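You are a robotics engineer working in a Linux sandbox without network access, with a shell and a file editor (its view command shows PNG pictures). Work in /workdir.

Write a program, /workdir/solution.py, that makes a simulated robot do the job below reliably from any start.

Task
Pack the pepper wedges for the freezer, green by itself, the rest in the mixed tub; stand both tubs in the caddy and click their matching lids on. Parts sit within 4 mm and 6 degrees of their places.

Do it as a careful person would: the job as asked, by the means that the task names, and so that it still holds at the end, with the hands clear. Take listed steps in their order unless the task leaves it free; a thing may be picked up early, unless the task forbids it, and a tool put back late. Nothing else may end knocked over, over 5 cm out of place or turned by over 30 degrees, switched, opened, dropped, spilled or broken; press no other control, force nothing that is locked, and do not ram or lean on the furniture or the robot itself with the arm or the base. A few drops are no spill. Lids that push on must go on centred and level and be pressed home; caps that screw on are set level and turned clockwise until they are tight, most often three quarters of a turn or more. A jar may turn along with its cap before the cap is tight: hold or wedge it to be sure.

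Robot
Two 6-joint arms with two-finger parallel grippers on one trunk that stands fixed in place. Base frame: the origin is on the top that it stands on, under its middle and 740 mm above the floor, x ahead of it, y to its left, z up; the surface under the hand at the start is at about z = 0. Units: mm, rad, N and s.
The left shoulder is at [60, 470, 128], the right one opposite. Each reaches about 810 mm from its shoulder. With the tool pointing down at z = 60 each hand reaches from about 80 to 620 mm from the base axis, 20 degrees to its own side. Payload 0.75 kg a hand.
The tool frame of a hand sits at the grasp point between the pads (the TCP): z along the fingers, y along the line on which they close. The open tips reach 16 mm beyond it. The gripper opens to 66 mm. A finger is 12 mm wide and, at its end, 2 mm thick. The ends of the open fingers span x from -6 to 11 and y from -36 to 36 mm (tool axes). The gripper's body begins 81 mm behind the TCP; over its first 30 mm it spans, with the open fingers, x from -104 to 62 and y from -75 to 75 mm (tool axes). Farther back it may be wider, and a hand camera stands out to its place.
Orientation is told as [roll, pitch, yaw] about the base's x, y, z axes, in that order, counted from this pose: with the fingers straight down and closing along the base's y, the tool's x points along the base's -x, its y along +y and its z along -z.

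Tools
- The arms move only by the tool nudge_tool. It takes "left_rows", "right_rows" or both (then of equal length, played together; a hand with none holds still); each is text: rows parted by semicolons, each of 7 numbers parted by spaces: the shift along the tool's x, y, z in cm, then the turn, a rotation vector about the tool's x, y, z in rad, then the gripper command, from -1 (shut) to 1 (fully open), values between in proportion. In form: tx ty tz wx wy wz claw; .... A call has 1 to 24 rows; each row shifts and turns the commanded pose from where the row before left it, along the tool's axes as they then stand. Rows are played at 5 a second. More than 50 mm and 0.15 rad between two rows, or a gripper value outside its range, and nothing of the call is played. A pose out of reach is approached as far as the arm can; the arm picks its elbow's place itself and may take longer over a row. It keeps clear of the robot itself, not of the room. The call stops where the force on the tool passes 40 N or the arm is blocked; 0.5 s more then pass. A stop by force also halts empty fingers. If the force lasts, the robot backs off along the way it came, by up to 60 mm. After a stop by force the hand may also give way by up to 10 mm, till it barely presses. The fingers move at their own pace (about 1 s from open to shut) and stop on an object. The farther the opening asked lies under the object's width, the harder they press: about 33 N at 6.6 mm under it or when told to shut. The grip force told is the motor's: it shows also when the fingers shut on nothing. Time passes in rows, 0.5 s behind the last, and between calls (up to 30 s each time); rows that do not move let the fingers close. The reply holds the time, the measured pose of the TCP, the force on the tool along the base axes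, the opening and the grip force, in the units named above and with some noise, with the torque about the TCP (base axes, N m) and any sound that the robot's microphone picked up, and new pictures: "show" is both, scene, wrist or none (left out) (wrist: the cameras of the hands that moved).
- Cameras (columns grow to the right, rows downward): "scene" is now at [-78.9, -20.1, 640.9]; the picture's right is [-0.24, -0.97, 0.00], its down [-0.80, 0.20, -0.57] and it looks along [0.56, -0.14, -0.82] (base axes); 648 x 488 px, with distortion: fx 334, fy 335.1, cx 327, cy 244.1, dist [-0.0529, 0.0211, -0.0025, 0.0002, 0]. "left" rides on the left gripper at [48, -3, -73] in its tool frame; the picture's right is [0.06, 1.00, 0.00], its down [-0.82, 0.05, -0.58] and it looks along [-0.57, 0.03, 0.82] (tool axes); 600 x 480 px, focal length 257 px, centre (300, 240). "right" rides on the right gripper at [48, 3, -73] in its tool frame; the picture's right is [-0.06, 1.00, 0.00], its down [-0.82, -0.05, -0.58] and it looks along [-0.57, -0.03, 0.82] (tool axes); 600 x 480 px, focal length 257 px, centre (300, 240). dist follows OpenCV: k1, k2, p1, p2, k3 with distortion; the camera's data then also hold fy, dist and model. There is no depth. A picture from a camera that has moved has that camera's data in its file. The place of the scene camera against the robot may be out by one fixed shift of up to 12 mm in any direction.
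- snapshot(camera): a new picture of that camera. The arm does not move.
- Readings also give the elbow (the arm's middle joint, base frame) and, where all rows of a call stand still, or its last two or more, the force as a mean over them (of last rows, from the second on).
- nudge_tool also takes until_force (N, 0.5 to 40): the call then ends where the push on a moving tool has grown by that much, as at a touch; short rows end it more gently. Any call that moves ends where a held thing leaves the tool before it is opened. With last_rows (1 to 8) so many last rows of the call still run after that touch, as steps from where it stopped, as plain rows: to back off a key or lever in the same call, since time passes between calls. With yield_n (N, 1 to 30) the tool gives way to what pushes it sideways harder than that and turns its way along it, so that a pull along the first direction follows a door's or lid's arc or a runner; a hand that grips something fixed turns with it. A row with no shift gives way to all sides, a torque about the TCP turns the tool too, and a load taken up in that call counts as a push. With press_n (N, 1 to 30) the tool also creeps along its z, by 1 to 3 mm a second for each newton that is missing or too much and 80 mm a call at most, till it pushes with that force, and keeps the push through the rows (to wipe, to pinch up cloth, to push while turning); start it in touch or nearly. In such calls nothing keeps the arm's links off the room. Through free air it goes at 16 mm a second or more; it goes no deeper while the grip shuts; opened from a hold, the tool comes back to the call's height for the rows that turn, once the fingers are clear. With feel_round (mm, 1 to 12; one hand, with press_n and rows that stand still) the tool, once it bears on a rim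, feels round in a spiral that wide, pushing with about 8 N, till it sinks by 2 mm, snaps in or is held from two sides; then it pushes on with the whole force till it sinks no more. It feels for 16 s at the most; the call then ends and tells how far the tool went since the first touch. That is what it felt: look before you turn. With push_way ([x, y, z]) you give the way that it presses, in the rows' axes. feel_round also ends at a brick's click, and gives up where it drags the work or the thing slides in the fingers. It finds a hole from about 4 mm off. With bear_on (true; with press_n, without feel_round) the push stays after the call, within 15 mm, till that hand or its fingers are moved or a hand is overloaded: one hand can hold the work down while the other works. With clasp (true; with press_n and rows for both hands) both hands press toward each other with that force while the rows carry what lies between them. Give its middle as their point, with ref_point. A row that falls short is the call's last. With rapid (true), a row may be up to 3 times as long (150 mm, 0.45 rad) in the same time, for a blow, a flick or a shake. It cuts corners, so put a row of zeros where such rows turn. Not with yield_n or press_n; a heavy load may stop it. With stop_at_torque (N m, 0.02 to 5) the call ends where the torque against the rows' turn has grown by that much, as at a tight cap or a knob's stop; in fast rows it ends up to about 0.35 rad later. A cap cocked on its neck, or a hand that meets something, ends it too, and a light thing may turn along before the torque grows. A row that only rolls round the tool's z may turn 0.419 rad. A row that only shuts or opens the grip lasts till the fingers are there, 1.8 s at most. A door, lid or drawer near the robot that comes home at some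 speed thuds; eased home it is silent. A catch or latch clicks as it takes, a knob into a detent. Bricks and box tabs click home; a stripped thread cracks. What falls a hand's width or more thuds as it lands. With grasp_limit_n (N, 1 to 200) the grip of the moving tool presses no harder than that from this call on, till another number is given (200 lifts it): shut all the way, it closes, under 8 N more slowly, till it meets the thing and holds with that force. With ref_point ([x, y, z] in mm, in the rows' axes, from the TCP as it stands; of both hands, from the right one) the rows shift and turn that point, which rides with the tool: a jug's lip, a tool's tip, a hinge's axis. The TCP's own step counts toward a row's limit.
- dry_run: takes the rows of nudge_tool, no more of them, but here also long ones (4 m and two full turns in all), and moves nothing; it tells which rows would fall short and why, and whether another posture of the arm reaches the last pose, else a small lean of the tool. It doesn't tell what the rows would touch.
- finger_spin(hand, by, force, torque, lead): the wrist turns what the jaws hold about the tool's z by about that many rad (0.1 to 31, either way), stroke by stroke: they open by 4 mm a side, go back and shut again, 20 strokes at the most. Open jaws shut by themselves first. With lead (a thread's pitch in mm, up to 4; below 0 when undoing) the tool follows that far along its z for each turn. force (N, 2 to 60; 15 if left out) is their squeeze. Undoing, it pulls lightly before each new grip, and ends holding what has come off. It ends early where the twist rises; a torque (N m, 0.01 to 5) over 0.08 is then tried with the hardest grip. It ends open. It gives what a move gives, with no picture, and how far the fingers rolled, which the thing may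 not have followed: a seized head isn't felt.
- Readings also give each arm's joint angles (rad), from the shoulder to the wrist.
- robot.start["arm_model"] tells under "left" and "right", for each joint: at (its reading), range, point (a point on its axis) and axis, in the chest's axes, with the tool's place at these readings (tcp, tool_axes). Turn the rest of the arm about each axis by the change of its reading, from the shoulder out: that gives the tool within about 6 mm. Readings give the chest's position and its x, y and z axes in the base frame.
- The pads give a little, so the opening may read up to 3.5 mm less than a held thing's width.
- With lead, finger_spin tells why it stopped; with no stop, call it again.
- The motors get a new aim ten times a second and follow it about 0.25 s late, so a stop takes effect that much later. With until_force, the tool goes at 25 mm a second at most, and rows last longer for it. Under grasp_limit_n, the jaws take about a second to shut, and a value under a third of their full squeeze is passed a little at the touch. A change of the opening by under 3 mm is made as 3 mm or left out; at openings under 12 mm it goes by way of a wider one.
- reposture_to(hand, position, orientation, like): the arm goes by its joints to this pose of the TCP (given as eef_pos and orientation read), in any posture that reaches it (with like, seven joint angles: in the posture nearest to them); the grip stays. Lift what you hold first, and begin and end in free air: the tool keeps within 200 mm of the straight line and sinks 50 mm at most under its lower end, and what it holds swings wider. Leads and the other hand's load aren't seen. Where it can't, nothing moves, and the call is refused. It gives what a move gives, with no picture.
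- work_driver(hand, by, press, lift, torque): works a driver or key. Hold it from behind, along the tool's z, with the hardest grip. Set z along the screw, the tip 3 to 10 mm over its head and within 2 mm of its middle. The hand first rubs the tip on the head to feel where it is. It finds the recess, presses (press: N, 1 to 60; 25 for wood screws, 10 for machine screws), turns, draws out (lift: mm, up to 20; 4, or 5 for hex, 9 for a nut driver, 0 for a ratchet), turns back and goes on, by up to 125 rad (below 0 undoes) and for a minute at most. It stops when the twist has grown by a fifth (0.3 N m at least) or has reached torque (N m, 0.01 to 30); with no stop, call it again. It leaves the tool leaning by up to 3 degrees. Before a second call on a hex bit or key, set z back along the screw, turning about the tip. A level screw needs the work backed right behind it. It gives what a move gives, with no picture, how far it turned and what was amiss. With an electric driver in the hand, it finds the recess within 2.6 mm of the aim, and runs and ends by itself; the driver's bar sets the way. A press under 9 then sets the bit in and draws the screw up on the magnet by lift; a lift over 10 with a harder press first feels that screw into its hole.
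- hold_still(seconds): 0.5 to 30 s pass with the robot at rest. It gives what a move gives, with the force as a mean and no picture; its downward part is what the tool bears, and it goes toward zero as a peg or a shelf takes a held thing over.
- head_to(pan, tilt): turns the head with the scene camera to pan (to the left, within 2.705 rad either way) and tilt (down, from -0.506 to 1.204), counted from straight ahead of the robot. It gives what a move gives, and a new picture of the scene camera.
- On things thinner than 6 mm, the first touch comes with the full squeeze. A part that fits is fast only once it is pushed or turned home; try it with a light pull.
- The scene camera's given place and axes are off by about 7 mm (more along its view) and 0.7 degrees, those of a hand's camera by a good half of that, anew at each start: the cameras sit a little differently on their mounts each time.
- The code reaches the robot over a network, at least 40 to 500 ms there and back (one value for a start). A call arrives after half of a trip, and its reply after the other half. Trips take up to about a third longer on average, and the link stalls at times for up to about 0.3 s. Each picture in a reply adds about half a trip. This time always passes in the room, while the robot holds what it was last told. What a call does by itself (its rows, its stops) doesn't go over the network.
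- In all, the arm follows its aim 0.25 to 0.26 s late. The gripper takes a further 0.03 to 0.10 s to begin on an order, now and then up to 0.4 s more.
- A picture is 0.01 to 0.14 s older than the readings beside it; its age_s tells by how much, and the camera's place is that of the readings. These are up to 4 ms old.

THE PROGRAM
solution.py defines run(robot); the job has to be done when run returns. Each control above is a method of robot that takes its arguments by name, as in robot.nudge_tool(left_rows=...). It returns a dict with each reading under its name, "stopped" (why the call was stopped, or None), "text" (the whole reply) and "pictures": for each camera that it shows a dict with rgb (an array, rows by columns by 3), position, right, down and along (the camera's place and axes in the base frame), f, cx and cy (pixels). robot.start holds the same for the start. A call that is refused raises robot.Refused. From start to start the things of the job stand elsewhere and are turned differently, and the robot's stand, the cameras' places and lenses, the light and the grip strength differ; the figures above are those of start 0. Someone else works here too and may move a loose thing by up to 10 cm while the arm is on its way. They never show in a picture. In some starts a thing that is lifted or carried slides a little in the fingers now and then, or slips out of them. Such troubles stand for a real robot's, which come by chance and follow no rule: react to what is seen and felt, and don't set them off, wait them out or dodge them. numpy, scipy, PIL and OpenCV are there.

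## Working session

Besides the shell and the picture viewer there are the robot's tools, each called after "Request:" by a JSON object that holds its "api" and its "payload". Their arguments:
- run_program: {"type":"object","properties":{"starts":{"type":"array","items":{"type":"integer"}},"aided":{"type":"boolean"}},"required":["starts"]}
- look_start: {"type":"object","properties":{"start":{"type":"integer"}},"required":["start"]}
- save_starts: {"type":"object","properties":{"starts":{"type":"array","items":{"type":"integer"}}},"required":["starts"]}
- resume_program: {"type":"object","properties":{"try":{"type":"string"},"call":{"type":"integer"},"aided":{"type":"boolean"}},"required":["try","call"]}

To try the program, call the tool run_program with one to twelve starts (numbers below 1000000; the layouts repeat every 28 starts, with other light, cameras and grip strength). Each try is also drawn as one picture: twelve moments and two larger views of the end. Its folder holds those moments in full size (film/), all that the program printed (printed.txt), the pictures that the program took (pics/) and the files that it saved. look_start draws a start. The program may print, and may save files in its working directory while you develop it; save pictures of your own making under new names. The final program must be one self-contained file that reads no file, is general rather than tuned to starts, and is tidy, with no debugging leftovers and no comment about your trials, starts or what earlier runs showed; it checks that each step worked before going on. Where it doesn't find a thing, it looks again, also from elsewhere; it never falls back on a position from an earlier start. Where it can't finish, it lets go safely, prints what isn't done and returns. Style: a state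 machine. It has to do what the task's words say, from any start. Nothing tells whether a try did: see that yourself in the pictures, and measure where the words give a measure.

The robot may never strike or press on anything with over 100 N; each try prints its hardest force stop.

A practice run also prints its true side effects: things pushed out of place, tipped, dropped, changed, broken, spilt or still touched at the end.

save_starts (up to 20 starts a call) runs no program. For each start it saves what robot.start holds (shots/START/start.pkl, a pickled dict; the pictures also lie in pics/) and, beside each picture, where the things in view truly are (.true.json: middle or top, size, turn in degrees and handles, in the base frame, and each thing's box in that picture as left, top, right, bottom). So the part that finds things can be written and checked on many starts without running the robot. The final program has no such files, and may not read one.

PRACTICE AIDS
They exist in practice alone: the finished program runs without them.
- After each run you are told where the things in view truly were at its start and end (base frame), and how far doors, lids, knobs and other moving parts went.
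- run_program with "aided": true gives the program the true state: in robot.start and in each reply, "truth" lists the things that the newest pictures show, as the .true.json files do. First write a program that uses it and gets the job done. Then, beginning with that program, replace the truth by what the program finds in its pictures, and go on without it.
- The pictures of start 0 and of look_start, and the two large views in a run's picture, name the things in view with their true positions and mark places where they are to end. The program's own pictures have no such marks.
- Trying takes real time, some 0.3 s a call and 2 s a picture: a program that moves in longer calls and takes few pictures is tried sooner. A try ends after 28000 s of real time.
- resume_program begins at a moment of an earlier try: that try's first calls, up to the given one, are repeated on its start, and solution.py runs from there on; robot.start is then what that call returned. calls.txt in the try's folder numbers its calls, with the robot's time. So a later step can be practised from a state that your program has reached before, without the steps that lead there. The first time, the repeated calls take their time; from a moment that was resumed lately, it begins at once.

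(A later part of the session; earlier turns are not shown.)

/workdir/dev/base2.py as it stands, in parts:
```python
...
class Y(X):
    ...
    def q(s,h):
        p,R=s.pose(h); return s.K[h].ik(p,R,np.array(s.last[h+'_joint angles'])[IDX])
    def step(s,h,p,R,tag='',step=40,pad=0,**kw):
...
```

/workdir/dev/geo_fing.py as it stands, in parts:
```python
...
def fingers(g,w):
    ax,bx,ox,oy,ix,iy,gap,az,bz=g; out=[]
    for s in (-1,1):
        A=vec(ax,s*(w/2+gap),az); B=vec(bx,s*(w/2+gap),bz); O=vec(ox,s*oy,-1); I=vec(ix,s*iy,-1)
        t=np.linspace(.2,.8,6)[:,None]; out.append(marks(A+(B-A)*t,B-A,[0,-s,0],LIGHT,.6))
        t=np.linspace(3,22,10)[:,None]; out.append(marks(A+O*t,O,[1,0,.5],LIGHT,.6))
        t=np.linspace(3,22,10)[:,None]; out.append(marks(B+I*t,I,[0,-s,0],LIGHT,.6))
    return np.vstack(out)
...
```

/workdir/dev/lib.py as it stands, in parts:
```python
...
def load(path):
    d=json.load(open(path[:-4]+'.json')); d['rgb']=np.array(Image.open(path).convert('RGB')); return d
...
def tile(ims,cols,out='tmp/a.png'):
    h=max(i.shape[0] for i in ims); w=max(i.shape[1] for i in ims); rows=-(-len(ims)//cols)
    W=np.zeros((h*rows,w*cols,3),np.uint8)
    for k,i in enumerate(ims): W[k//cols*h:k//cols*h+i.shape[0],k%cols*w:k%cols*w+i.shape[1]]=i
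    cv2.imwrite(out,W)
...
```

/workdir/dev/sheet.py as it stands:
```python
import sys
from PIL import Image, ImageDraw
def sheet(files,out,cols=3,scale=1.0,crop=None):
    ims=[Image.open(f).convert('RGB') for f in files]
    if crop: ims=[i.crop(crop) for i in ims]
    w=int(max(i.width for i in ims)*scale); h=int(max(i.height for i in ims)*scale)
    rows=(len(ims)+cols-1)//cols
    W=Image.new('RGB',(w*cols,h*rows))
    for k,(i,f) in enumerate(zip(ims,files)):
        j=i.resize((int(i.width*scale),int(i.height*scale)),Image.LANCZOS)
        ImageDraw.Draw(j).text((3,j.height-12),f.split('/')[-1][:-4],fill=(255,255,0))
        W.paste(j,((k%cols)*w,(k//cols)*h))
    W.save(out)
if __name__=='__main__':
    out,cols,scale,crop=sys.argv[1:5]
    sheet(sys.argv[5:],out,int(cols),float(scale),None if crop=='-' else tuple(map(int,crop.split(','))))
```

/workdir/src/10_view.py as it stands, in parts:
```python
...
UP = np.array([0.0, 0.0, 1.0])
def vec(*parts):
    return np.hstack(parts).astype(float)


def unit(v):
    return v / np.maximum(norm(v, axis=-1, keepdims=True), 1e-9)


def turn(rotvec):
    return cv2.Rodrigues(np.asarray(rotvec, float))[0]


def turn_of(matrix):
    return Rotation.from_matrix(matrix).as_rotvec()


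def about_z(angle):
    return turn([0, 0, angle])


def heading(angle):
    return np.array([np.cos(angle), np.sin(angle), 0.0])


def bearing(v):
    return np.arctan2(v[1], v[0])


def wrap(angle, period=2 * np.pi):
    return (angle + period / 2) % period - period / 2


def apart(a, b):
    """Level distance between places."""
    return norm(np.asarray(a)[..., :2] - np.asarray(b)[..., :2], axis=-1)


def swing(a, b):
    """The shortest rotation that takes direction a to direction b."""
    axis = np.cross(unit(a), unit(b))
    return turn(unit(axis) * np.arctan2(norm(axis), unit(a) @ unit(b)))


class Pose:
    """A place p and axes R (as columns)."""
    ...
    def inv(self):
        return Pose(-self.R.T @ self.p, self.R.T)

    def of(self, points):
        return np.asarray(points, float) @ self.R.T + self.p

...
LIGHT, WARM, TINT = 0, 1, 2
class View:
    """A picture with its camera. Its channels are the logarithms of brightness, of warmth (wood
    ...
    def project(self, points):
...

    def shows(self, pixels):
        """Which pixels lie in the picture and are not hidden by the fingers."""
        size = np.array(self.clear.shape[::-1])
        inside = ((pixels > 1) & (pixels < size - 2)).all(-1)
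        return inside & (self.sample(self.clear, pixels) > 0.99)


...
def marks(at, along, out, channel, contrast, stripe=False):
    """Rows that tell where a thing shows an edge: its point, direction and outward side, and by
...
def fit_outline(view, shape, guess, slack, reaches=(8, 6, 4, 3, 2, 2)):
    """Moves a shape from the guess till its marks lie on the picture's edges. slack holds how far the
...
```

View /workdir/tmp/a.png

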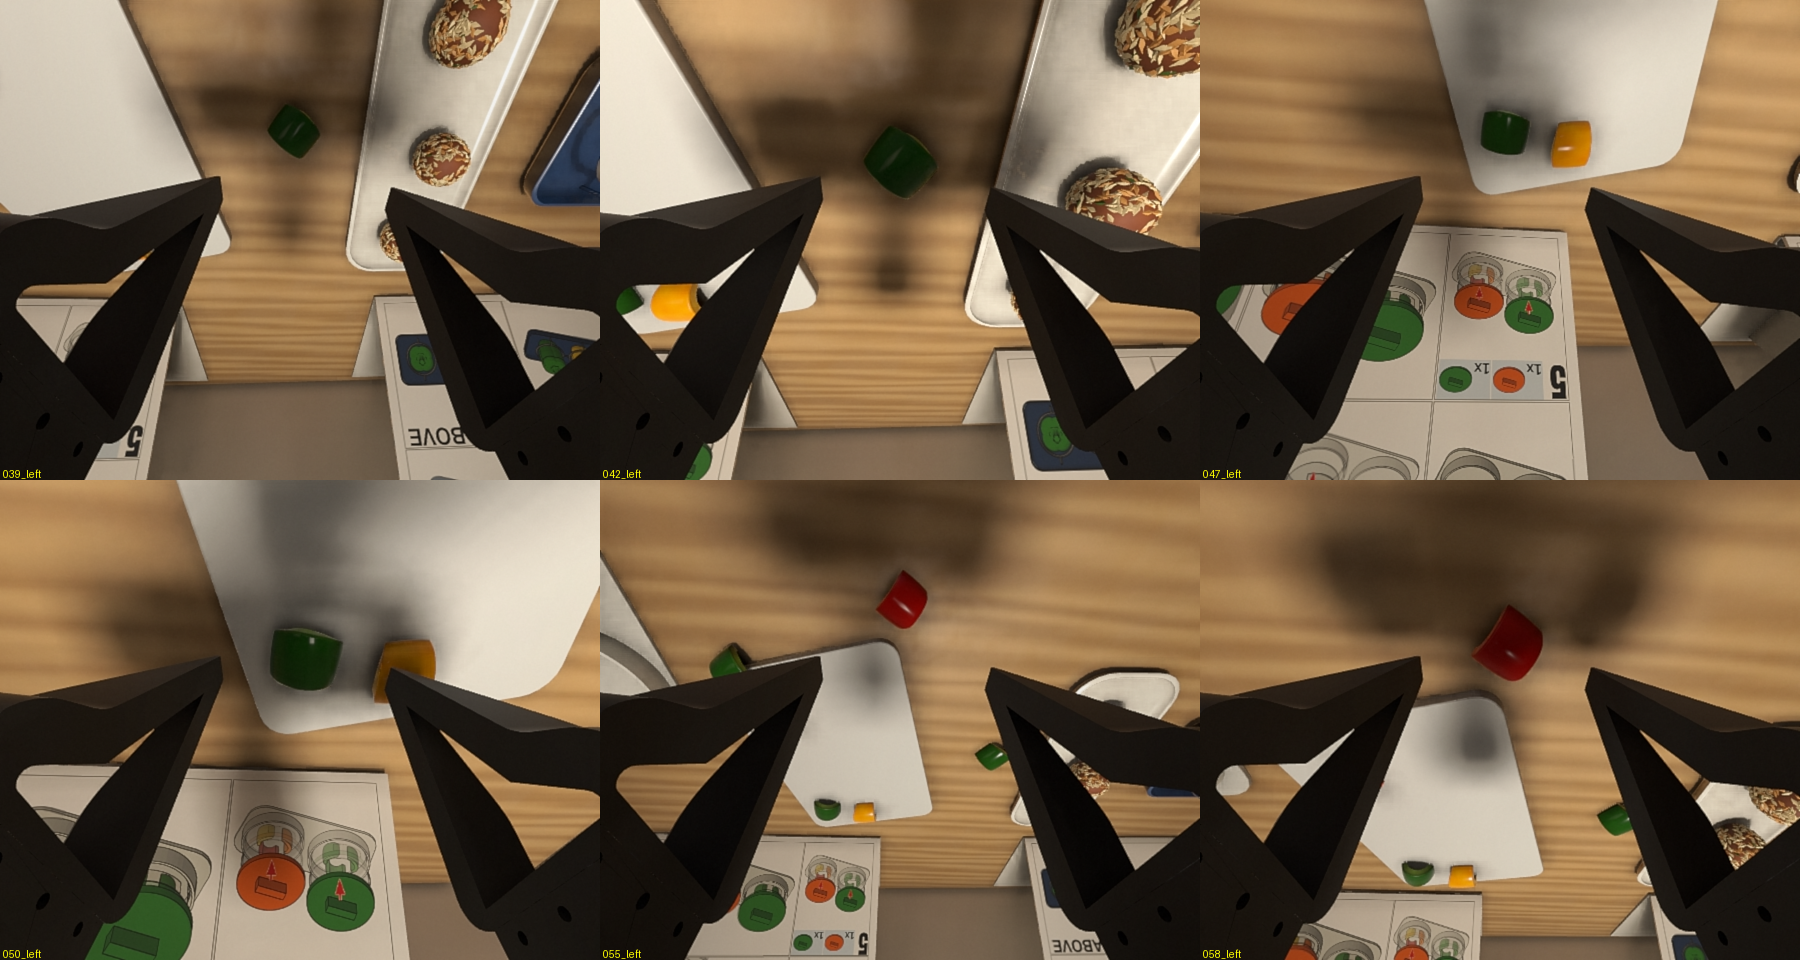

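```bash
cd /workdir; cat > src/20_arm.py <<'E'

# ----------------------------------------------------------------------------- arms

DOWN = np.diag([-1.0, 1.0, -1.0])
TIP = 16.0          # from the TCP to the fingertips
PAD = 3.0           # the pads' middle along the tool's x
FULL_OPENING = 66.0
WRIST = 200.0       # from the TCP back to the wrist
SPAN = 582.0        # from the shoulder to the wrist, with the elbow still a little bent
DEAD_BAND = np.array([3.5, 17.0, 9.0, 3.5, 5.0, 4.5]) / 1000    # by which friction makes each joint trail


class Blocked(Exception):
    """A move was stopped by something in the way."""


def hand_axes(yaw, lean=(0, 0, 0)):
    """Fingers down, the hand's camera looking along yaw; then leaned by a rotation vector."""
    return turn(lean) @ about_z(yaw) @ DOWN


def yaw_and_lean(axes):
    lean = swing(-UP, axes[:, 2])
    return bearing((lean.T @ axes @ DOWN)[:, 0]), turn_of(lean)


def finger_edges(opening, side):
    """A finger's two tip corners, and the ways from them along its outer and inner edge."""
    y = side * (opening / 2 + 0.2)
    return vec(8.2, y, TIP), vec(-2.1, y, TIP), vec(0.19, side * 0.47, -1), vec(-0.345, side * 0.09, -1)


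def finger_marks(opening):
    rows, end, flank = [], np.linspace(0.2, 0.8, 6)[:, None], np.linspace(3, 22, 10)[:, None]
    for side in (-1, 1):
        a, b, outer, inner = finger_edges(opening, side)
        rows += [marks(a + (b - a) * end, b - a, [0, -side, 0], LIGHT, 0.6),
                 marks(a + outer * flank, outer, [1, 0, 0.5], LIGHT, 0.6),
                 marks(b + inner * flank, inner, [0, -side, 0], LIGHT, 0.6)]
    return np.vstack(rows)


class Link:
    """The robot and its latest readings."""

    def __init__(self, robot):
        self.robot, self.now = robot, robot.start

    def call(self, name, **arguments):
        reply = getattr(self.robot, name)(**arguments)
        if "left_eef_pos" in reply:
            self.now = reply
        return reply


class Arm:
    """One arm with its gripper and camera. Its moves lead each joint by that joint's dead band."""

    def __init__(self, link, side):
        self.link, self.side = link, side
        start, self.used = link.now, [0, 1, 3, 4, 5, 6]
        model, chest = start["arm_model"][side], vec(start["chest position"])
        self.zero = vec(model["at"])[self.used]
        self.points = np.array(model["point"])[self.used] + chest
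        self.axes = unit(np.array(model["axis"])[self.used])
        self.rest = Pose(model["tcp"] + chest, turn(turn_of(np.array(model["tool_axes"]).T)))
        self.shoulder = self.points[1]
        self.lag, self.claw = np.zeros(6), 1.0
        self.given_mount = self.pose.inv() * View(start["pictures"][side]).camera
        self.mount, self.mount_merit = self.given_mount, 0.0
        self.calibrate(start["pictures"][side])

    def reading(self, name):
        return self.link.now[f"{self.side}_{name}"]

    @property
    def pose(self):
        return Pose(self.reading("eef_pos"), Rotation.from_euler("xyz", self.reading("orientation")).as_matrix() @ DOWN)

    @property
    def opening(self):
        return self.reading("gripper_width")

    def forward(self, joints):
        """The tool's pose at these joint angles, and its Jacobian."""
        chain, axes, points = Pose([0, 0, 0]), [], []
        for axis, point, angle in zip(self.axes, self.points, joints - self.zero):
            axes.append(chain.R @ axis)
            points.append(chain.of(point))
            spin = turn(axis * angle)
            chain = chain * Pose(point - spin @ point, spin)
        pose = chain * self.rest
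        return pose, np.vstack([np.cross(axes, pose.p - np.array(points)).T, np.array(axes).T])

    def inverse(self, goal, joints):
        for _ in range(30):
            pose, jacobian = self.forward(joints)
            miss = vec(goal.p - pose.p, turn_of(goal.R @ pose.R.T))
            if np.abs(miss).max() < 1e-4:
                break
            step = np.linalg.lstsq(jacobian, miss, rcond=None)[0]
            joints = joints + step / max(1, np.abs(step).max() / 0.2)
        return joints

    def joints(self):
        return self.inverse(self.pose, vec(self.reading("joint angles"))[self.used])

    def outward(self, p):
        return bearing(p - self.shoulder)

    def stretch(self, pose):
        return norm(pose.p - WRIST * pose.R[:, 2] - self.shoulder)

    def twist(self, pose):
        """About how far the last joint is from the middle of its range."""
        return wrap(yaw_and_lean(pose.R)[0] - self.outward(pose.p))

    def within_reach(self, pose, span=SPAN):
        """The pose, leaned outward about its TCP as far as the arm needs to get there."""
        axis = np.cross(heading(self.outward(pose.p)), UP)
        for angle in np.arange(0, 0.9, 0.01):
            leaned = Pose(pose.p, turn(axis * angle) @ pose.R)
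            if self.stretch(leaned) <= span:
                break
        return leaned

    def line(self, begin, end, pace):
        """Poses along a straight line, the last joint keeping within its range."""
        leans = [yaw_and_lean(pose.R)[1] for pose in (begin, end)]
        twists = [self.twist(begin), self.twist(end)]
        sweep = wrap(self.outward(end.p) - self.outward(begin.p)) + twists[1] - twists[0]
        count = int(np.ceil(max(norm(end.p - begin.p) / pace, np.hypot(sweep, norm(leans[1] - leans[0])) / 0.11, 1)))
        shares = np.arange(1, count + 1) / count
        if count > 2:
            shares = np.r_[0.4, np.arange(count - 1) + 1.1, count - 0.3, count] / count
        yaw = yaw_and_lean(begin.R)[0]
        poses = [Pose(begin.p + (end.p - begin.p) * s, hand_axes(yaw + sweep * s, leans[0] + (leans[1] - leans[0]) * s))
                 for s in shares]
        return [self.within_reach(pose, SPAN + 10) for pose in poses]

    def play(self, rows, **options):
        for first in range(0, len(rows), 24):
            text = "; ".join(" ".join(f"{v:.4f}" for v in vec(row, self.claw)) for row in rows[first:first + 24])
            reply = self.link.call("nudge_tool", **{f"{self.side}_rows": text}, **options)
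            if reply["stopped"]:
                break
        return reply

    def follow(self, goals, pace=40.0, rest=0):
        """One pass along straight lines through the goals, at pace mm a row."""
        joints, lag, rows, path = self.joints(), self.lag, [], [self.pose]
        for goal in goals:
            path += self.line(path[-1], goal, pace)
        told = self.forward(joints + lag)[0]
        for pose in path[1:]:
            ahead = self.inverse(pose, joints)
            share = np.minimum(np.abs(ahead - joints) / 0.003, 1)
            lag = lag + share * (np.sign(ahead - joints) * DEAD_BAND - lag)
            joints, step = ahead, told.inv() * self.forward(ahead + lag)[0]
            told, spin = told * step, turn_of(step.R)
            parts = int(np.ceil(max(norm(step.p) / 49, norm(spin) / 0.148, 1e-6)))
            rows += [vec(turn(-spin * k / parts) @ step.p / 10, spin) / parts for k in range(parts)]
        reply = self.play(rows + [np.zeros(6)] * rest)
        if reply["stopped"] and "left the" not in reply["stopped"]:
            self.lag = np.zeros(6)
            raise Blocked(reply["stopped"])
        self.lag = np.clip(joints + lag - self.joints(), -DEAD_BAND, DEAD_BAND)
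        return reply

    def miss(self, goal):
        """How far the tool is from a goal, a degree counting as 1.5 mm."""
        return max(norm(self.pose.p - goal.p), 86 * norm(turn_of(self.pose.R @ goal.R.T)))

    def settle(self, goal, within=2.0, pace=40.0):
        for _ in range(4):
            if self.miss(goal) > within:
                self.follow([goal], pace)

    def grip(self, opening, limit=None):
        self.claw = 2 * opening / FULL_OPENING - 1
        self.play([np.zeros(6)] * 2, **({"grasp_limit_n": limit} if limit else {}))
        return self.opening

    def press(self, force, seconds, way=None):
        """Creeps along the fingers, or along a way in the base frame, till it pushes with this force."""
        options = {} if way is None else {"push_way": [float(v) for v in self.pose.R.T @ way]}
        reply = self.play([np.zeros(6)] * int(5 * seconds), press_n=force, **options)
        return reply

    def calibrate(self, picture):
        """Finds from the fingers in a picture how the camera truly sits on the hand."""
        if self.mount_merit > 0.9:
            return
        view, rows = View(picture, self.given_mount), finger_marks(self.opening)
        for x, y in ((0, 0), (-5, -4), (-5, 4), (5, -4), (5, 4), (0, 7), (0, -7)):
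            fit = fit_outline(view, lambda eye: rows, Pose([x, y, 0]), [4, 4, 4, 0.005, 0.005, 0.005], (12, 8, 5, 3, 2))
            if fit.merit > max(self.mount_merit, 0.6):
                self.mount, self.mount_merit = fit.pose.inv() * self.given_mount, fit.merit

    def look(self):
        """A picture of the hand's camera with the fingers masked. Its tool is the hand's pose."""
        picture = self.link.call("snapshot", camera=self.side)["pictures"][self.side]
        if self.opening > 30:
            self.calibrate(picture)
        view = View(picture)
        view.tool = view.camera * self.given_mount.inv()
        view.camera = view.tool * self.mount
        for side in (-1, 1):
            a, b, outer, inner = finger_edges(self.opening, side)
            view.hide(view.tool.of([a, b, a + 60 * outer, b + 60 * inner, b + 90 * inner, a + 60 * outer + [-80, 0, 0]]), 4)
        return view
E
python3 - <<'E'
import re
s=open('/workdir/src/10_view.py').read()
s=s.replace('''    def shows(self, pixels):
        """Which pixels lie in the picture and are not hidden by the fingers."""''','''    def cover(self, points, margin=0):
        """A mask of the pixels within the outline of the points."""
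        mask = np.zeros(self.clear.shape, np.uint8)
        hull = cv2.convexHull(np.round(self.project(points) * 4).astype(np.int32))
        cv2.fillConvexPoly(mask, hull, 1, shift=2)
        return cv2.dilate(mask, np.ones((2 * margin + 1,) * 2, np.uint8)) > 0

    def hide(self, points, margin=0):
        self.clear[self.cover(points, margin)] = 0

    def shows(self, pixels):
        """Which pixels lie in the picture and are not hidden."""''')
open('/workdir/src/10_view.py','w').write(s)
E
cat > dev/collect.py <<'E'

import pickle
def run(robot):
    link=Link(robot); A={s:Arm(link,s) for s in('left','right')}; log=[]; T={}
    for a in robot.start['truth']: T.setdefault(a['name'],[]).append(a)
    def park(a): 
        p=vec(280,np.sign(a.shoulder[1])*490,260); a.follow([Pose(vec(a.pose.p[:2],max(a.pose.p[2],200)),hand_axes(a.outward(a.pose.p))),Pose(p,hand_axes(0))])
    def note(tag,a,r,extra=None): log.append(dict(tag=tag,side=a and a.side,reply=r,now={k:v for k,v in link.now.items() if k!='pictures'},mount=a and (a.mount.p,a.mount.R,a.given_mount.p,a.given_mount.R,a.mount_merit),extra=extra))
    for a in A.values(): park(a)
    r=link.call('head_to',pan=-0.2,tilt=0.95); note('scene',None,r); truth=r['truth']
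    leaf=min([t for t in truth if t['name']=='leaflet'],key=lambda t:t['centre'][1]); foot=leaf['centre'][0]-96
    E=[]
    def visit(a,c,zs,tag,t):
        yaw=a.outward(c)
        if c[0]>foot-110: yaw=np.sign(yaw)*2.2
        for k,z in enumerate(zs):
            g=a.within_reach(Pose(vec(c[:2],z),hand_axes(yaw)))
            if k==0: a.follow([a.within_reach(Pose(vec(a.pose.p[:2],130),a.pose.R)),a.within_reach(Pose(vec(c[:2],130),hand_axes(yaw))),g])
            else: a.follow([g])
            E.append(a.miss(g)); a.settle(g,3)
            note(tag,a,link.call('snapshot',camera=a.side),(t,z))
    for side in A:
        a=A[side]; a.grip(46)
        for t in truth:
            c=vec(t['centre'])
            if 'wedge' in t['name'] and (side=='right')==(apart(c,A['right'].shoulder)<570): visit(a,c,[105,60],'wedge',t)
        if side=='left': park(a)
    a=A['right']; a.grip(66)
    for t in truth:
        c=vec(t['centre'])
        if t['name'].endswith('pepper tub'): visit(a,c,[125],'tub',t)
        if t['name']=='tub lid': visit(a,c,[85],'lid',t)
        if 'caddy' in t['name']: visit(a,c,[130],'caddy',t)
    print('mount',[round(a.mount_merit,2) for a in A.values()],'first miss',np.round(np.percentile(E,[50,90,100]),1))
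    pickle.dump(log,open('log.pkl','wb'))
E
cat > build.sh <<'E'
#!/bin/bash
# build.sh [extra files]: solution.py = src parts (+ extras)
cd /workdir; cat src/[0-9]*.py "$@" > solution.py; python3 -m py_compile solution.py
E
chmod +x build.sh; ./build.sh dev/collect.py
```

```text
(no output)
```

Request:
{"api": "run_program", "payload": {"starts": [19], "aided": true}}

```text
start 19: the program crashed; ended at 12 s after 4 calls; force stops 0; side effects: none; picture: runs/009_start19/film.png
truly, at the start (base frame, mm): freezer caddy middle [194.0, -165.0, 11.0], turned 3.0 degrees; green pepper tub middle [249.0, -336.0, 27.0], turned -100.0 degrees; mixed pepper tub middle [376.0, -303.0, 27.0], turned -86.0 degrees; green pepper wedge middle [231.0, 2.0, 11.0], turned -95.0 degrees; green pepper wedge middle [344.0, 226.0, 8.0], turned 43.0 degrees; green pepper wedge middle [325.0, -1.0, 11.0], turned 7.0 degrees; red pepper wedge middle [234.0, 95.0, 18.0], turned -28.0 degrees; orange pepper wedge middle [294.0, 57.0, 18.0], turned 112.0 degrees; yellow pepper wedge middle [488.0, 164.0, 8.0], turned -47.0 degrees; tub lid middle [475.0, -485.0, 13.0], turned 142.0 degrees; tub lid middle [240.0, -470.0, 13.0], turned -3.0 degrees; leaflet middle [544.0, -144.0, 133.0], turned -90.0 degrees; small white chopping board middle [266.0, 96.0, 5.0], turned -96.0 degrees; rice ball middle [253.0, 329.0, 23.0], turned -90.0 degrees; rice ball middle [323.0, 339.0, 23.0], turned -20.0 degrees; rice ball middle [393.0, 329.0, 23.0], turned 50.0 degrees
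truly, at the end (base frame, mm): freezer caddy middle [194.0, -165.0, 11.0], turned 3.0 degrees; green pepper tub middle [249.0, -336.0, 27.0], turned -100.0 degrees; mixed pepper tub middle [376.0, -303.0, 27.0], turned -86.0 degrees; green pepper wedge middle [231.0, 2.0, 11.0], turned -95.0 degrees; green pepper wedge middle [344.0, 226.0, 8.0], turned 43.0 degrees; green pepper wedge middle [325.0, -1.0, 11.0], turned 7.0 degrees; red pepper wedge middle [234.0, 95.0, 18.0], turned -28.0 degrees; orange pepper wedge middle [294.0, 57.0, 18.0], turned 112.0 degrees; yellow pepper wedge middle [488.0, 164.0, 8.0], turned -47.0 degrees; tub lid middle [475.0, -485.0, 13.0], turned 142.0 degrees; tub lid middle [240.0, -470.0, 13.0], turned -3.0 degrees; pepper roaster middle [308.0, 559.0, 16.0], turned -90.0 degrees; rice ball middle [323.0, 339.0, 23.0], turned -20.0 degrees; rice ball middle [253.0, 329.0, 23.0], turned -90.0 degrees; oblong plate middle [323.0, 334.0, 6.0], turned -90.0 degrees; rice ball middle [393.0, 329.0, 23.0], turned 50.0 degrees
Traceback (most recent call last):
  File "solution.py", line 471, in run
    leaf=min([t for t in truth if t['name']=='leaflet'],key=lambda t:t['centre'][1]); foot=leaf['centre'][0]-96
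ValueError: min() iterable argument is empty
```

```bash
cd /workdir; python3 - <<'E'
s=open('dev/collect.py').read()
s=s.replace("leaf=min([t for t in truth if t['name']=='leaflet'],key=lambda t:t['centre'][1]); foot=leaf['centre'][0]-96","foot=min([t['centre'][0] for t in truth+robot.start['truth'] if t['name']=='leaflet' and t['centre'][1]<0]+[640])-96")
open('dev/collect.py','w').write(s)
E
./build.sh dev/collect.py
```

```text
(no output)
```

Request:
{"api": "run_program", "payload": {"starts": [19,26], "aided": true}}

```text
start 19: the program ran to its end; ended at 96 s after 64 calls; force stops 0; side effects: none; picture: runs/010_start19/film.png
truly, at the start (base frame, mm): freezer caddy middle [194.0, -165.0, 11.0], turned 3.0 degrees; green pepper tub middle [249.0, -336.0, 27.0], turned -100.0 degrees; mixed pepper tub middle [376.0, -303.0, 27.0], turned -86.0 degrees; green pepper wedge middle [231.0, 2.0, 11.0], turned -95.0 degrees; green pepper wedge middle [344.0, 226.0, 8.0], turned 43.0 degrees; green pepper wedge middle [325.0, -1.0, 11.0], turned 7.0 degrees; red pepper wedge middle [234.0, 95.0, 18.0], turned -28.0 degrees; orange pepper wedge middle [294.0, 57.0, 18.0], turned 112.0 degrees; yellow pepper wedge middle [488.0, 164.0, 8.0], turned -47.0 degrees; tub lid middle [475.0, -485.0, 13.0], turned 142.0 degrees; tub lid middle [240.0, -470.0, 13.0], turned -3.0 degrees; leaflet middle [544.0, -144.0, 133.0], turned -90.0 degrees; small white chopping board middle [266.0, 96.0, 5.0], turned -96.0 degrees; rice ball middle [253.0, 329.0, 23.0], turned -90.0 degrees; rice ball middle [323.0, 339.0, 23.0], turned -20.0 degrees; rice ball middle [393.0, 329.0, 23.0], turned 50.0 degrees
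truly, at the end (base frame, mm): freezer caddy middle [194.0, -165.0, 11.0], turned 3.0 degrees; green pepper tub middle [249.0, -336.0, 27.0], turned -100.0 degrees; mixed pepper tub middle [376.0, -303.0, 27.0], turned -86.0 degrees; green pepper wedge middle [231.0, 2.0, 11.0], turned -95.0 degrees; green pepper wedge middle [344.0, 226.0, 8.0], turned 43.0 degrees; green pepper wedge middle [325.0, -1.0, 11.0], turned 7.0 degrees; red pepper wedge middle [234.0, 95.0, 18.0], turned -28.0 degrees; orange pepper wedge middle [294.0, 57.0, 18.0], turned 112.0 degrees; yellow pepper wedge middle [488.0, 164.0, 8.0], turned -47.0 degrees; tub lid middle [475.0, -485.0, 13.0], turned 142.0 degrees; tub lid middle [240.0, -470.0, 13.0], turned -3.0 degrees; pepper roaster middle [308.0, 559.0, 16.0], turned -90.0 degrees; rice ball middle [323.0, 339.0, 23.0], turned -20.0 degrees; rice ball middle [253.0, 329.0, 23.0], turned -90.0 degrees; oblong plate middle [323.0, 334.0, 6.0], turned -90.0 degrees; rice ball middle [393.0, 329.0, 23.0], turned 50.0 degrees
mount [np.float64(1.0), np.float64(0.89)] first miss [3.1 5.7 9.8]

start 26: the program ran to its end; ended at 101 s after 70 calls; force stops 0; side effects: none; picture: runs/010_start26/film.png
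truly, at the start (base frame, mm): freezer caddy middle [197.0, -100.0, 11.0], turned -180.0 degrees; green pepper tub middle [107.0, -242.0, 27.0], turned -116.0 degrees; mixed pepper tub middle [329.0, -237.0, 27.0], turned -103.0 degrees; green pepper wedge middle [188.0, 53.0, 18.0], turned -113.0 degrees; green pepper wedge middle [272.0, 192.0, 18.0], turned -147.0 degrees; green pepper wedge middle [455.0, 0.0, 8.0], turned -177.0 degrees; red pepper wedge middle [202.0, 163.0, 23.0], turned -106.0 degrees; orange pepper wedge middle [308.0, 36.0, 11.0], turned 23.0 degrees; yellow pepper wedge middle [491.0, 116.0, 8.0], turned 4.0 degrees; tub lid middle [485.0, -437.0, 13.0], turned 137.0 degrees; tub lid middle [316.0, -433.0, 13.0], turned -174.0 degrees; small white chopping board middle [278.0, 131.0, 5.0], turned -86.0 degrees; leaflet middle [582.0, -121.0, 133.0], turned -90.0 degrees; rice ball middle [393.0, 329.0, 23.0], turned 50.0 degrees; rice ball middle [323.0, 339.0, 23.0], turned -20.0 degrees; rice ball middle [253.0, 329.0, 23.0], turned -90.0 degrees
truly, at the end (base frame, mm): freezer caddy middle [197.0, -100.0, 11.0], turned -180.0 degrees; green pepper tub middle [107.0, -242.0, 27.0], turned -116.0 degrees; mixed pepper tub middle [329.0, -237.0, 27.0], turned -103.0 degrees; green pepper wedge middle [188.0, 53.0, 18.0], turned -113.0 degrees; green pepper wedge middle [272.0, 192.0, 18.0], turned -147.0 degrees; green pepper wedge middle [455.0, 0.0, 8.0], turned -177.0 degrees; red pepper wedge middle [202.0, 163.0, 23.0], turned -106.0 degrees; orange pepper wedge middle [308.0, 36.0, 11.0], turned 23.0 degrees; yellow pepper wedge middle [491.0, 116.0, 8.0], turned 4.0 degrees; tub lid middle [485.0, -437.0, 13.0], turned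 137.0 degrees; tub lid middle [316.0, -433.0, 13.0], turned -174.0 degrees; pepper roaster middle [308.0, 559.0, 16.0], turned -90.0 degrees; rice ball middle [323.0, 339.0, 23.0], turned -20.0 degrees; rice ball middle [253.0, 329.0, 23.0], turned -90.0 degrees; oblong plate middle [323.0, 334.0, 6.0], turned -90.0 degrees; rice ball middle [393.0, 329.0, 23.0], turned 50.0 degrees
mount [np.float64(1.0), np.float64(0.99)] first miss [  4.9  18.7 209.9]
```

```bash
cd /workdir; cat >> dev/lib.py <<'E'
def hand_view(e):
    """View of a collect.py log entry, with calibrated mount and finger mask."""
    v=View(e['reply']['pictures'][e['side']]); m=e['mount']; v.tool=v.camera*Pose(m[2],m[3]).inv(); v.camera=v.tool*Pose(m[0],m[1])
    for side in (-1,1):
        a,b,o,i=finger_edges(e['now'][e['side']+'_gripper_width'],side); v.hide(v.tool.of([a,b,a+60*o,b+60*i,b+90*i,a+60*o+[-80,0,0]]),4)
    return v
def bgr(v): return np.clip(v.rgb,0,255).astype(np.uint8)[...,::-1].copy()
E
cat > dev/t.py <<'E'
from lib import *
ims=[]
for s in (19,26):
    L=pickle.load(open(f'runs/010_start{s}/log.pkl','rb'))
    for e in L:
        if e['tag']=='scene': continue
        t,z=e['extra']; v=hand_view(e); 
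        miss=norm(v.tool.p-vec(t['centre'][:2],z))
        if miss>3: print(s,e['tag'],e['side'],t['centre'],z,v.tool.p,e['now'][e['side']+'_joint angles'],e['now']['text'][:200])
        if e['tag']=='wedge' and z==60:
            c=v.project(vec(t['centre'])); im=np.asarray(e['reply']['pictures'][e['side']]['rgb'])[...,::-1]
            im=cv2.getRectSubPix(np.ascontiguousarray(im),(130,130),tuple(map(float,c))); im=(255*(cv2.resize(im,None,fx=2.4,fy=2.4,interpolation=cv2.INTER_CUBIC)/255)**.6).astype(np.uint8)
            cv2.putText(im,f"{s} {t['tilt']} {t['foot_top_z']}",(3,12),0,.45,(255,0,0)); ims.append(im)
tile(ims,6)
print(t)
E
python3 dev/t.py; python3 dev/sheet.py tmp/b.png 2 1.4 - runs/010_start19/pics/00[1-9]_scene.png runs/010_start26/pics/00[1-9]_scene.png
```

```text
19 wedge left [488.0, 164.0, 8.0] 60 [485.99 163.79  57.31] [0.623, 0.672, 0.0, 1.127, 0.0, 1.339, -1.581] t: 42.1
left_eef_pos: [487.2, 162.9, 57.8]
left_orientation: [0.004, 0.0, -2.203]
left_force: [3.8, -1.9, 4.9]
left_torque: [0.29, 0.24, -0.05]
left_gripper_width: 45.9
left_gripper_force: 0.0
left_jo
19 caddy right [194.0, -165.0, 11.0] 130 [ 192.15 -162.17  131.82] [1.162, -0.037, 0.0, 1.943, 0.002, 1.229, 0.005] t: 70.2
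left_eef_pos: [274.1, 491.0, 258.9]
left_orientation: [-0.017, 0.002, 0.002]
left_force: [4.4, 0.6, -0.4]
left_torque: [0.03, -0.1, 0.01]
left_gripper_width: 45.9
left_gripper_force: 0.1
left_
19 lid right [475.0, -485.0, 13.0] 85 [ 471.92 -485.87   84.7 ] [-0.035, 0.278, 0.0, 1.691, -0.003, 1.176, 2.162] t: 89.3
left_eef_pos: [273.5, 490.8, 259.6]
left_orientation: [-0.017, -0.001, 0.004]
left_force: [2.7, 0.2, 1.3]
left_torque: [0.03, 0.01, 0.04]
left_gripper_width: 45.9
left_gripper_force: 0.1
left_
26 wedge left [491.0, 116.0, 8.0] 105 [490.99 114.03 109.31] [0.688, 0.777, 0.0, 0.766, 0.003, 1.566, -1.511] t: 44.5
left_eef_pos: [492.1, 114.8, 109.1]
left_orientation: [0.033, -0.005, -2.197]
left_force: [23.0, -18.9, 4.0]
left_torque: [0.24, 0.17, -0.02]
left_gripper_width: 46.0
left_gripper_force: 0.1
l
26 tub right [107.0, -242.0, 27.0] 125 [ 118.85 -215.61  131.56] [1.337, -0.278, 0.0, 2.194, 0.002, 1.208, 0.002] t: 84.6
left_eef_pos: [272.2, 488.9, 258.1]
left_orientation: [-0.014, 0.0, 0.002]
left_force: [3.6, 0.8, -0.2]
left_torque: [-0.05, -0.03, -0.02]
left_gripper_width: 46.0
left_gripper_force: 0.0
left
26 lid right [485.0, -437.0, 13.0] 85 [ 481.95 -439.48   83.06] [0.066, 0.309, 0.0, 1.648, 0.012, 1.187, -2.14] t: 93.6
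left_eef_pos: [272.0, 488.9, 258.2]
left_orientation: [-0.012, 0.0, 0.002]
left_force: [3.1, 0.6, 0.4]
left_torque: [0.0, -0.03, 0.05]
left_gripper_width: 46.0
left_gripper_force: 0.1
left_joi
{'name': 'tub lid', 'centre': [316.0, -433.0, 13.0], 'size': [106.0, 106.0, 26.0], 'yaw': -174.0, 'tilt': 0, 'foot_top_z': [0.0, 26.0], 'handles': [[316.0, -433.0, 18.0]]}
```

View /workdir/tmp/a.png

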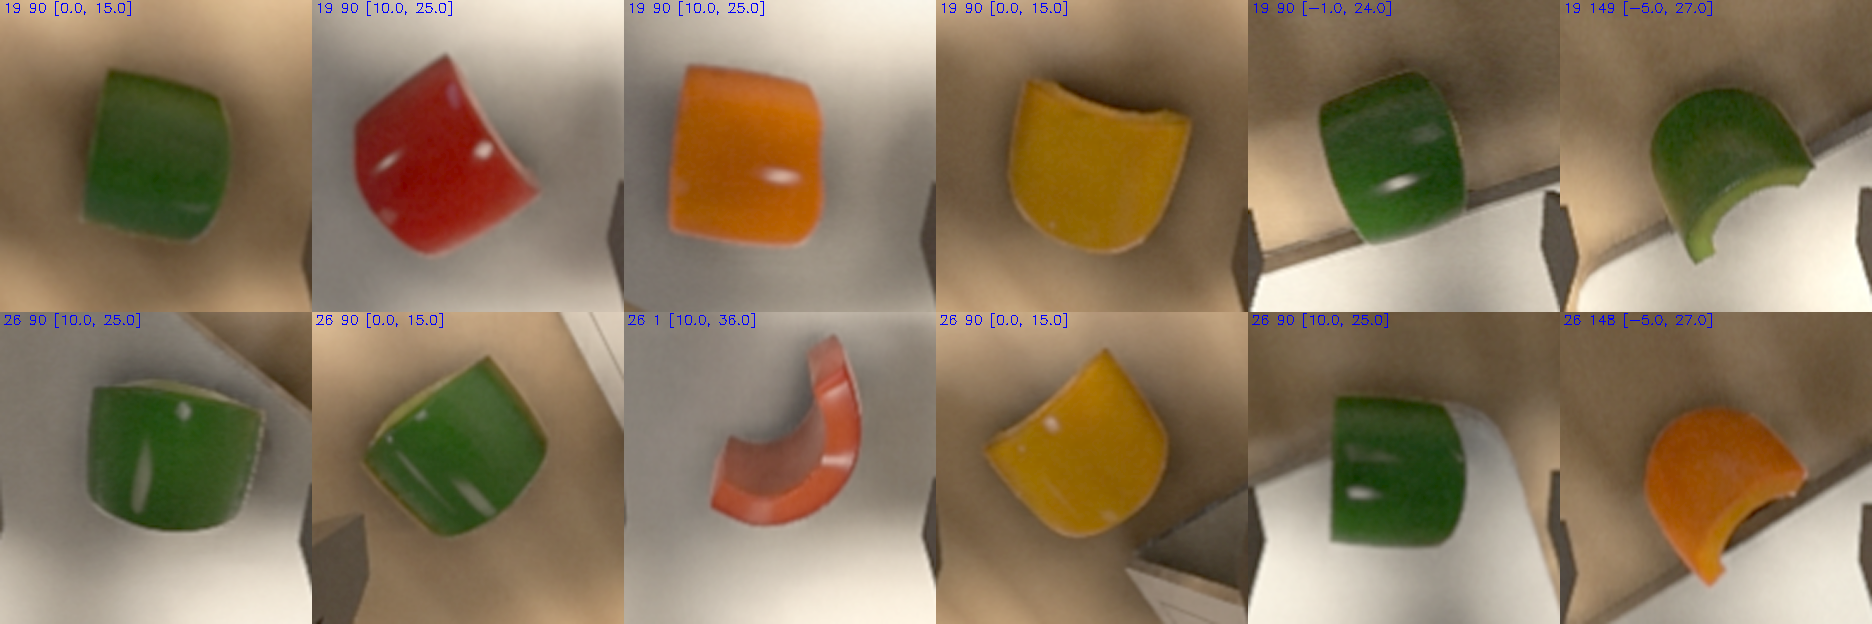

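View /workdir/tmp/b.png

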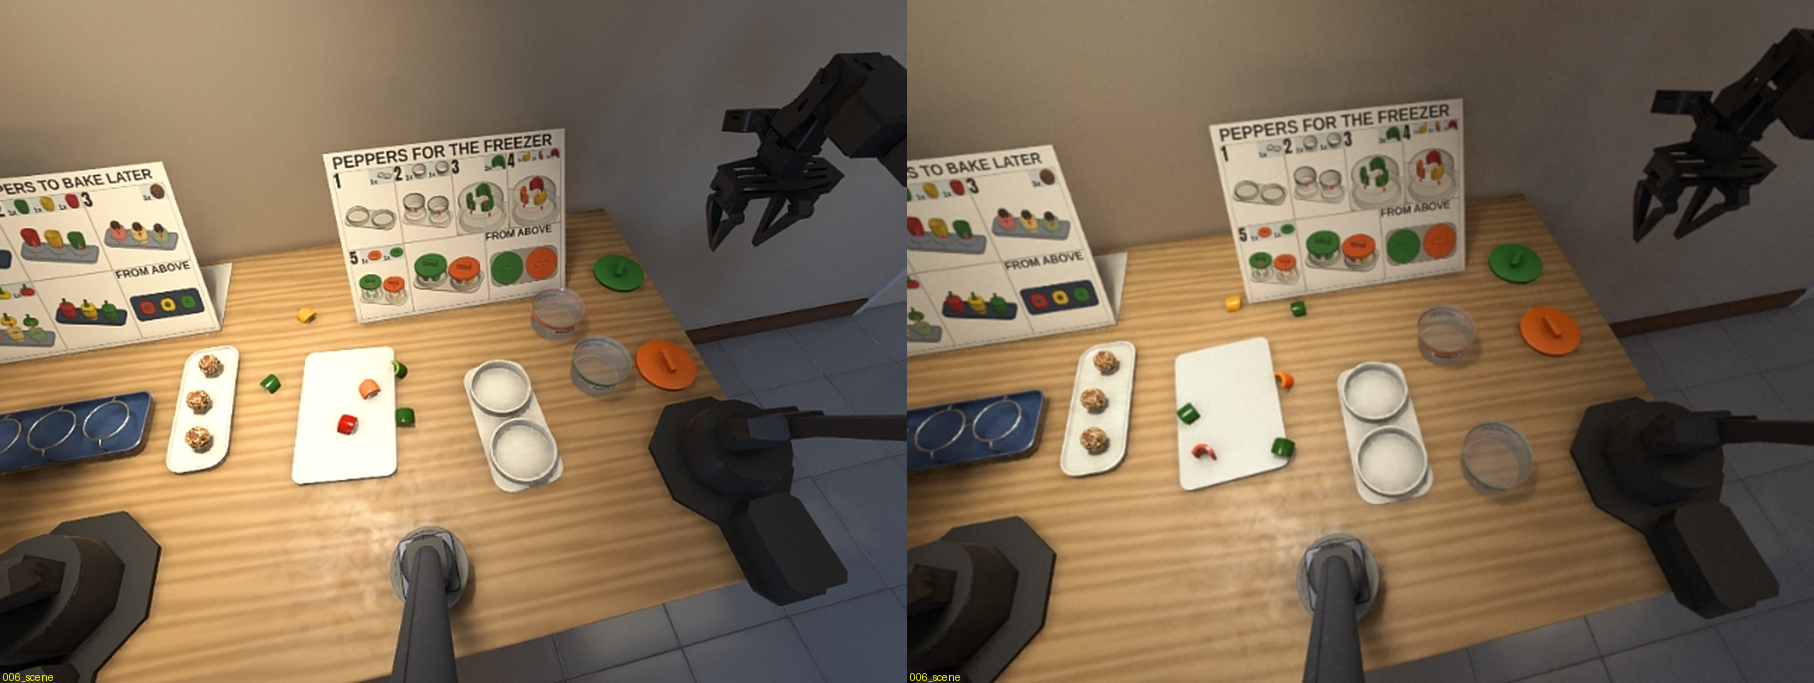

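```bash
cd /workdir; tail -n 32 runs/010_start26/calls.txt | tr '\n' ';'; ls runs/010_start26/film runs/010_start26/pics/*.png | sed 's/.*\///' | tr '\n' ' '; python3 - <<'E'
import pickle,json
L=pickle.load(open('/workdir/runs/010_start26/log.pkl','rb'))
for e in L[1:]: print(e['tag'],e['side'],e['now']['t'],e['now'][e['side']+'_eef_pos'],e['now'][e['side']+'_force'],e['now']['text'].split('\n')[-1][:150])
print([a for a in json.load(open('/workdir/shots/26/pics/000_scene.true.json'))['things'] if 'leaf' in a['name']])
E
```

```text
39 63.2 s nudge_tool;40 63.3 s snapshot;41 64.5 s nudge_tool;42 65.6 s nudge_tool;43 65.7 s snapshot;44 68.5 s nudge_tool;45 69.3 s nudge_tool;46 70.3 s nudge_tool;47 71.2 s nudge_tool;48 71.4 s snapshot;49 72.5 s nudge_tool;50 73.4 s nudge_tool;51 74.5 s nudge_tool;52 74.6 s snapshot;53 76.1 s nudge_tool;54 78.8 s nudge_tool;55 79.0 s snapshot;56 81.1 s nudge_tool;57 82.0 s nudge_tool;58 82.8 s nudge_tool;59 83.7 s nudge_tool;60 84.6 s nudge_tool;61 84.7 s snapshot;62 85.7 s nudge_tool;63 88.0 s nudge_tool;64 88.9 s nudge_tool;65 89.0 s snapshot;66 93.6 s nudge_tool;67 93.8 s snapshot;68 99.4 s nudge_tool;69 100.2 s nudge_tool;70 100.4 s snapshot;000_left.png 000_right.png 000_scene.png 006_scene.png 012_left.png 014_left.png 019_left.png 022_left.png 026_left.png 028_left.png 035_left.png 039_left.png 049_right.png 052_right.png 059_right.png 063_right.png 067_right.png 074_right.png 078_right.png 081_right.png 085_right.png  film: 00_0s.png 01_11s.png 02_13s.png 03_26s.png 04_34s.png 05_47s.png 06_52s.png 07_66s.png 08_71s.png 09_85s.png 10_94s.png 11_101s.png wedge left 20.0 [272.2, 191.4, 105.6] [-0.5, 0.2, -6.8] head pan, tilt: [-0.201, 0.949]
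wedge left 21.3 [271.1, 193.1, 58.3] [1.5, -1.8, 5.8] head pan, tilt: [-0.201, 0.949]
wedge left 27.9 [454.5, -0.1, 105.8] [12.0, -12.8, -0.9] head pan, tilt: [-0.201, 0.949]
wedge left 30.1 [454.3, 0.4, 58.0] [-17.8, 19.7, -3.0] head pan, tilt: [-0.201, 0.949]
wedge left 35.4 [202.4, 162.4, 103.4] [-4.7, 10.1, -0.3] head pan, tilt: [-0.201, 0.949]
wedge left 36.9 [201.4, 163.9, 59.3] [2.2, -2.2, 5.8] head pan, tilt: [-0.201, 0.949]
wedge left 44.5 [492.1, 114.8, 109.1] [23.0, -18.9, 4.0] head pan, tilt: [-0.201, 0.949]
wedge left 46.7 [491.3, 116.0, 61.3] [-2.4, 2.6, 2.4] head pan, tilt: [-0.201, 0.949]
wedge right 63.2 [188.1, 52.7, 104.3] [-1.1, -2.6, -6.9] head pan, tilt: [-0.201, 0.949]
wedge right 65.6 [188.5, 52.4, 58.3] [2.5, 5.8, 5.1] head pan, tilt: [-0.201, 0.949]
wedge right 71.2 [307.3, 35.9, 104.3] [3.6, 7.4, -3.9] head pan, tilt: [-0.201, 0.949]
wedge right 74.5 [309.4, 37.8, 59.0] [7.5, 17.6, 0.9] head pan, tilt: [-0.201, 0.949]
caddy right 78.8 [196.5, -100.3, 131.2] [6.2, 13.9, 1.4] head pan, tilt: [-0.201, 0.949]
tub right 84.6 [120.2, -216.3, 131.2] [3.2, 9.8, 0.2] head pan, tilt: [-0.201, 0.949]
tub right 88.9 [329.0, -237.6, 124.2] [-8.4, -7.6, -2.5] head pan, tilt: [-0.201, 0.949]
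lid right 93.6 [484.4, -439.5, 83.7] [2.9, 2.1, 4.5] head pan, tilt: [-0.201, 0.949]
lid right 100.2 [315.4, -433.1, 85.8] [1.8, -0.8, 6.1] head pan, tilt: [-0.201, 0.949]
[{'name': 'leaflet', 'centre': [582.0, -121.0, 133.0], 'size': [420.0, 193.0, 265.0], 'yaw': -90.0, 'tilt': 0, 'foot_top_z': [0.0, 265.0], 'box': [227, 34, 403, 189]}]
```

View /workdir/runs/010_start26/film.png

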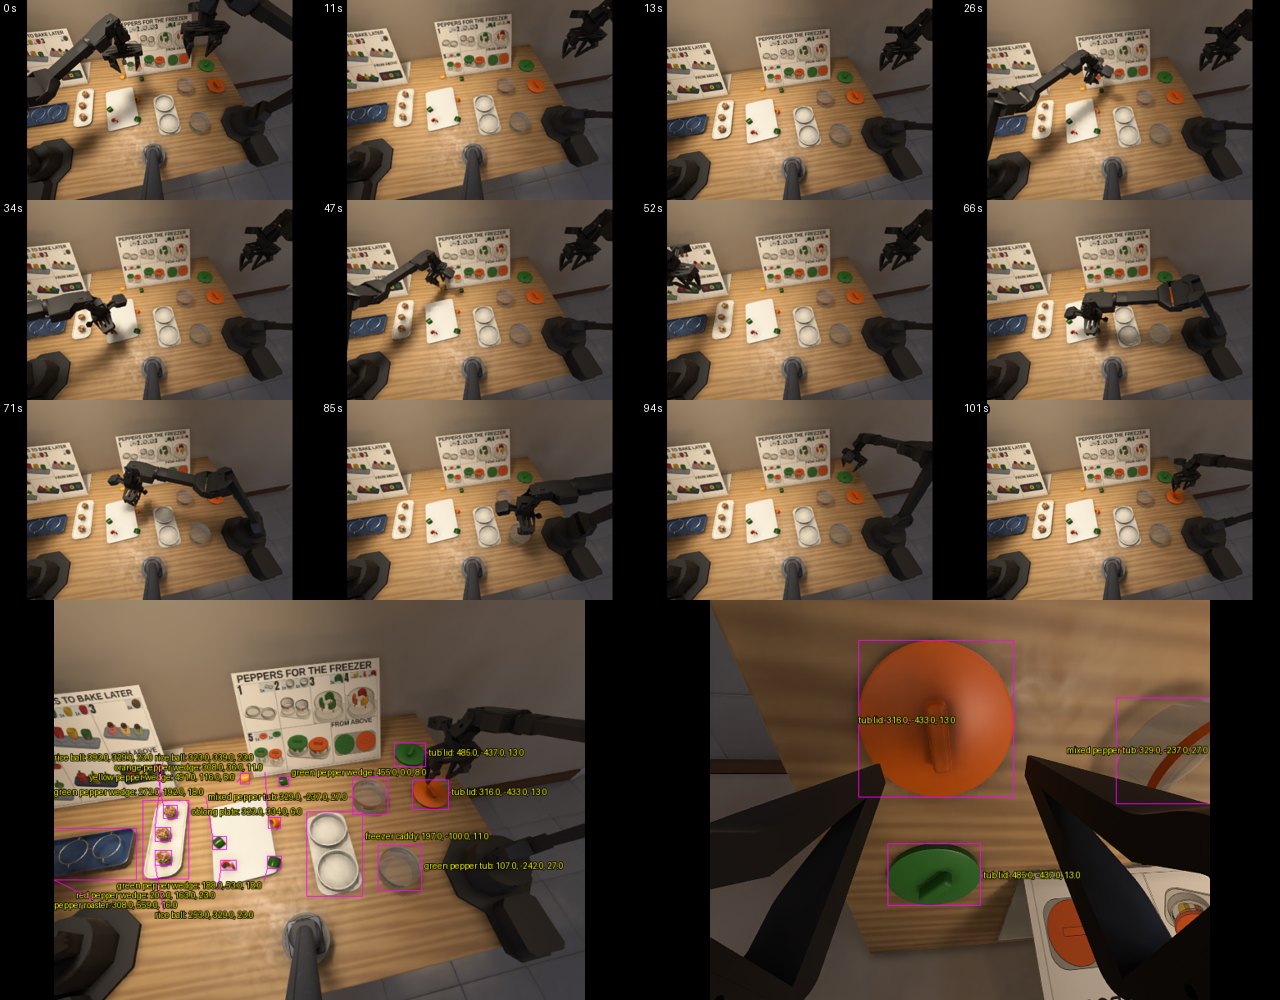

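```bash
cd /workdir; cat > dev/x1.py <<'E'

import pickle
def run(robot):
    print([k for k in robot.start])
    if 'arm_model' not in robot.start or 'right' not in robot.start['pictures'] or 'left' not in robot.start['pictures']:
        d=pickle.load(open('/workdir/shots/26/start.pkl','rb')); st=robot.start; robot.start=d; link=Link(robot); a=Arm(link,'right'); link.call('hold_still',seconds=0.5)
    a.claw=1
    def tell(r): print(a.pose.p, a.reading('joint angles'), [l for l in r['text'].split('\n') if not l.startswith(('left','right_','t:','chest','head'))])
    for p,yaw in [((107,-242,125),1.37),((107,-242,125),0.5),((107,-242,70),0.5),((107,-242,70),1.37),((107,-242,70),2.5),((90,-300,125),1.37),((90,-300,125),0),((90,-300,60),0),((200,-450,100),0),((200,-450,100),1.5),((200,-450,100),2.8)]:
        r=a.follow([Pose(p,hand_axes(yaw))]); print(p,yaw,end=' '); tell(r)
E
./build.sh dev/x1.py
```

```text
(no output)
```

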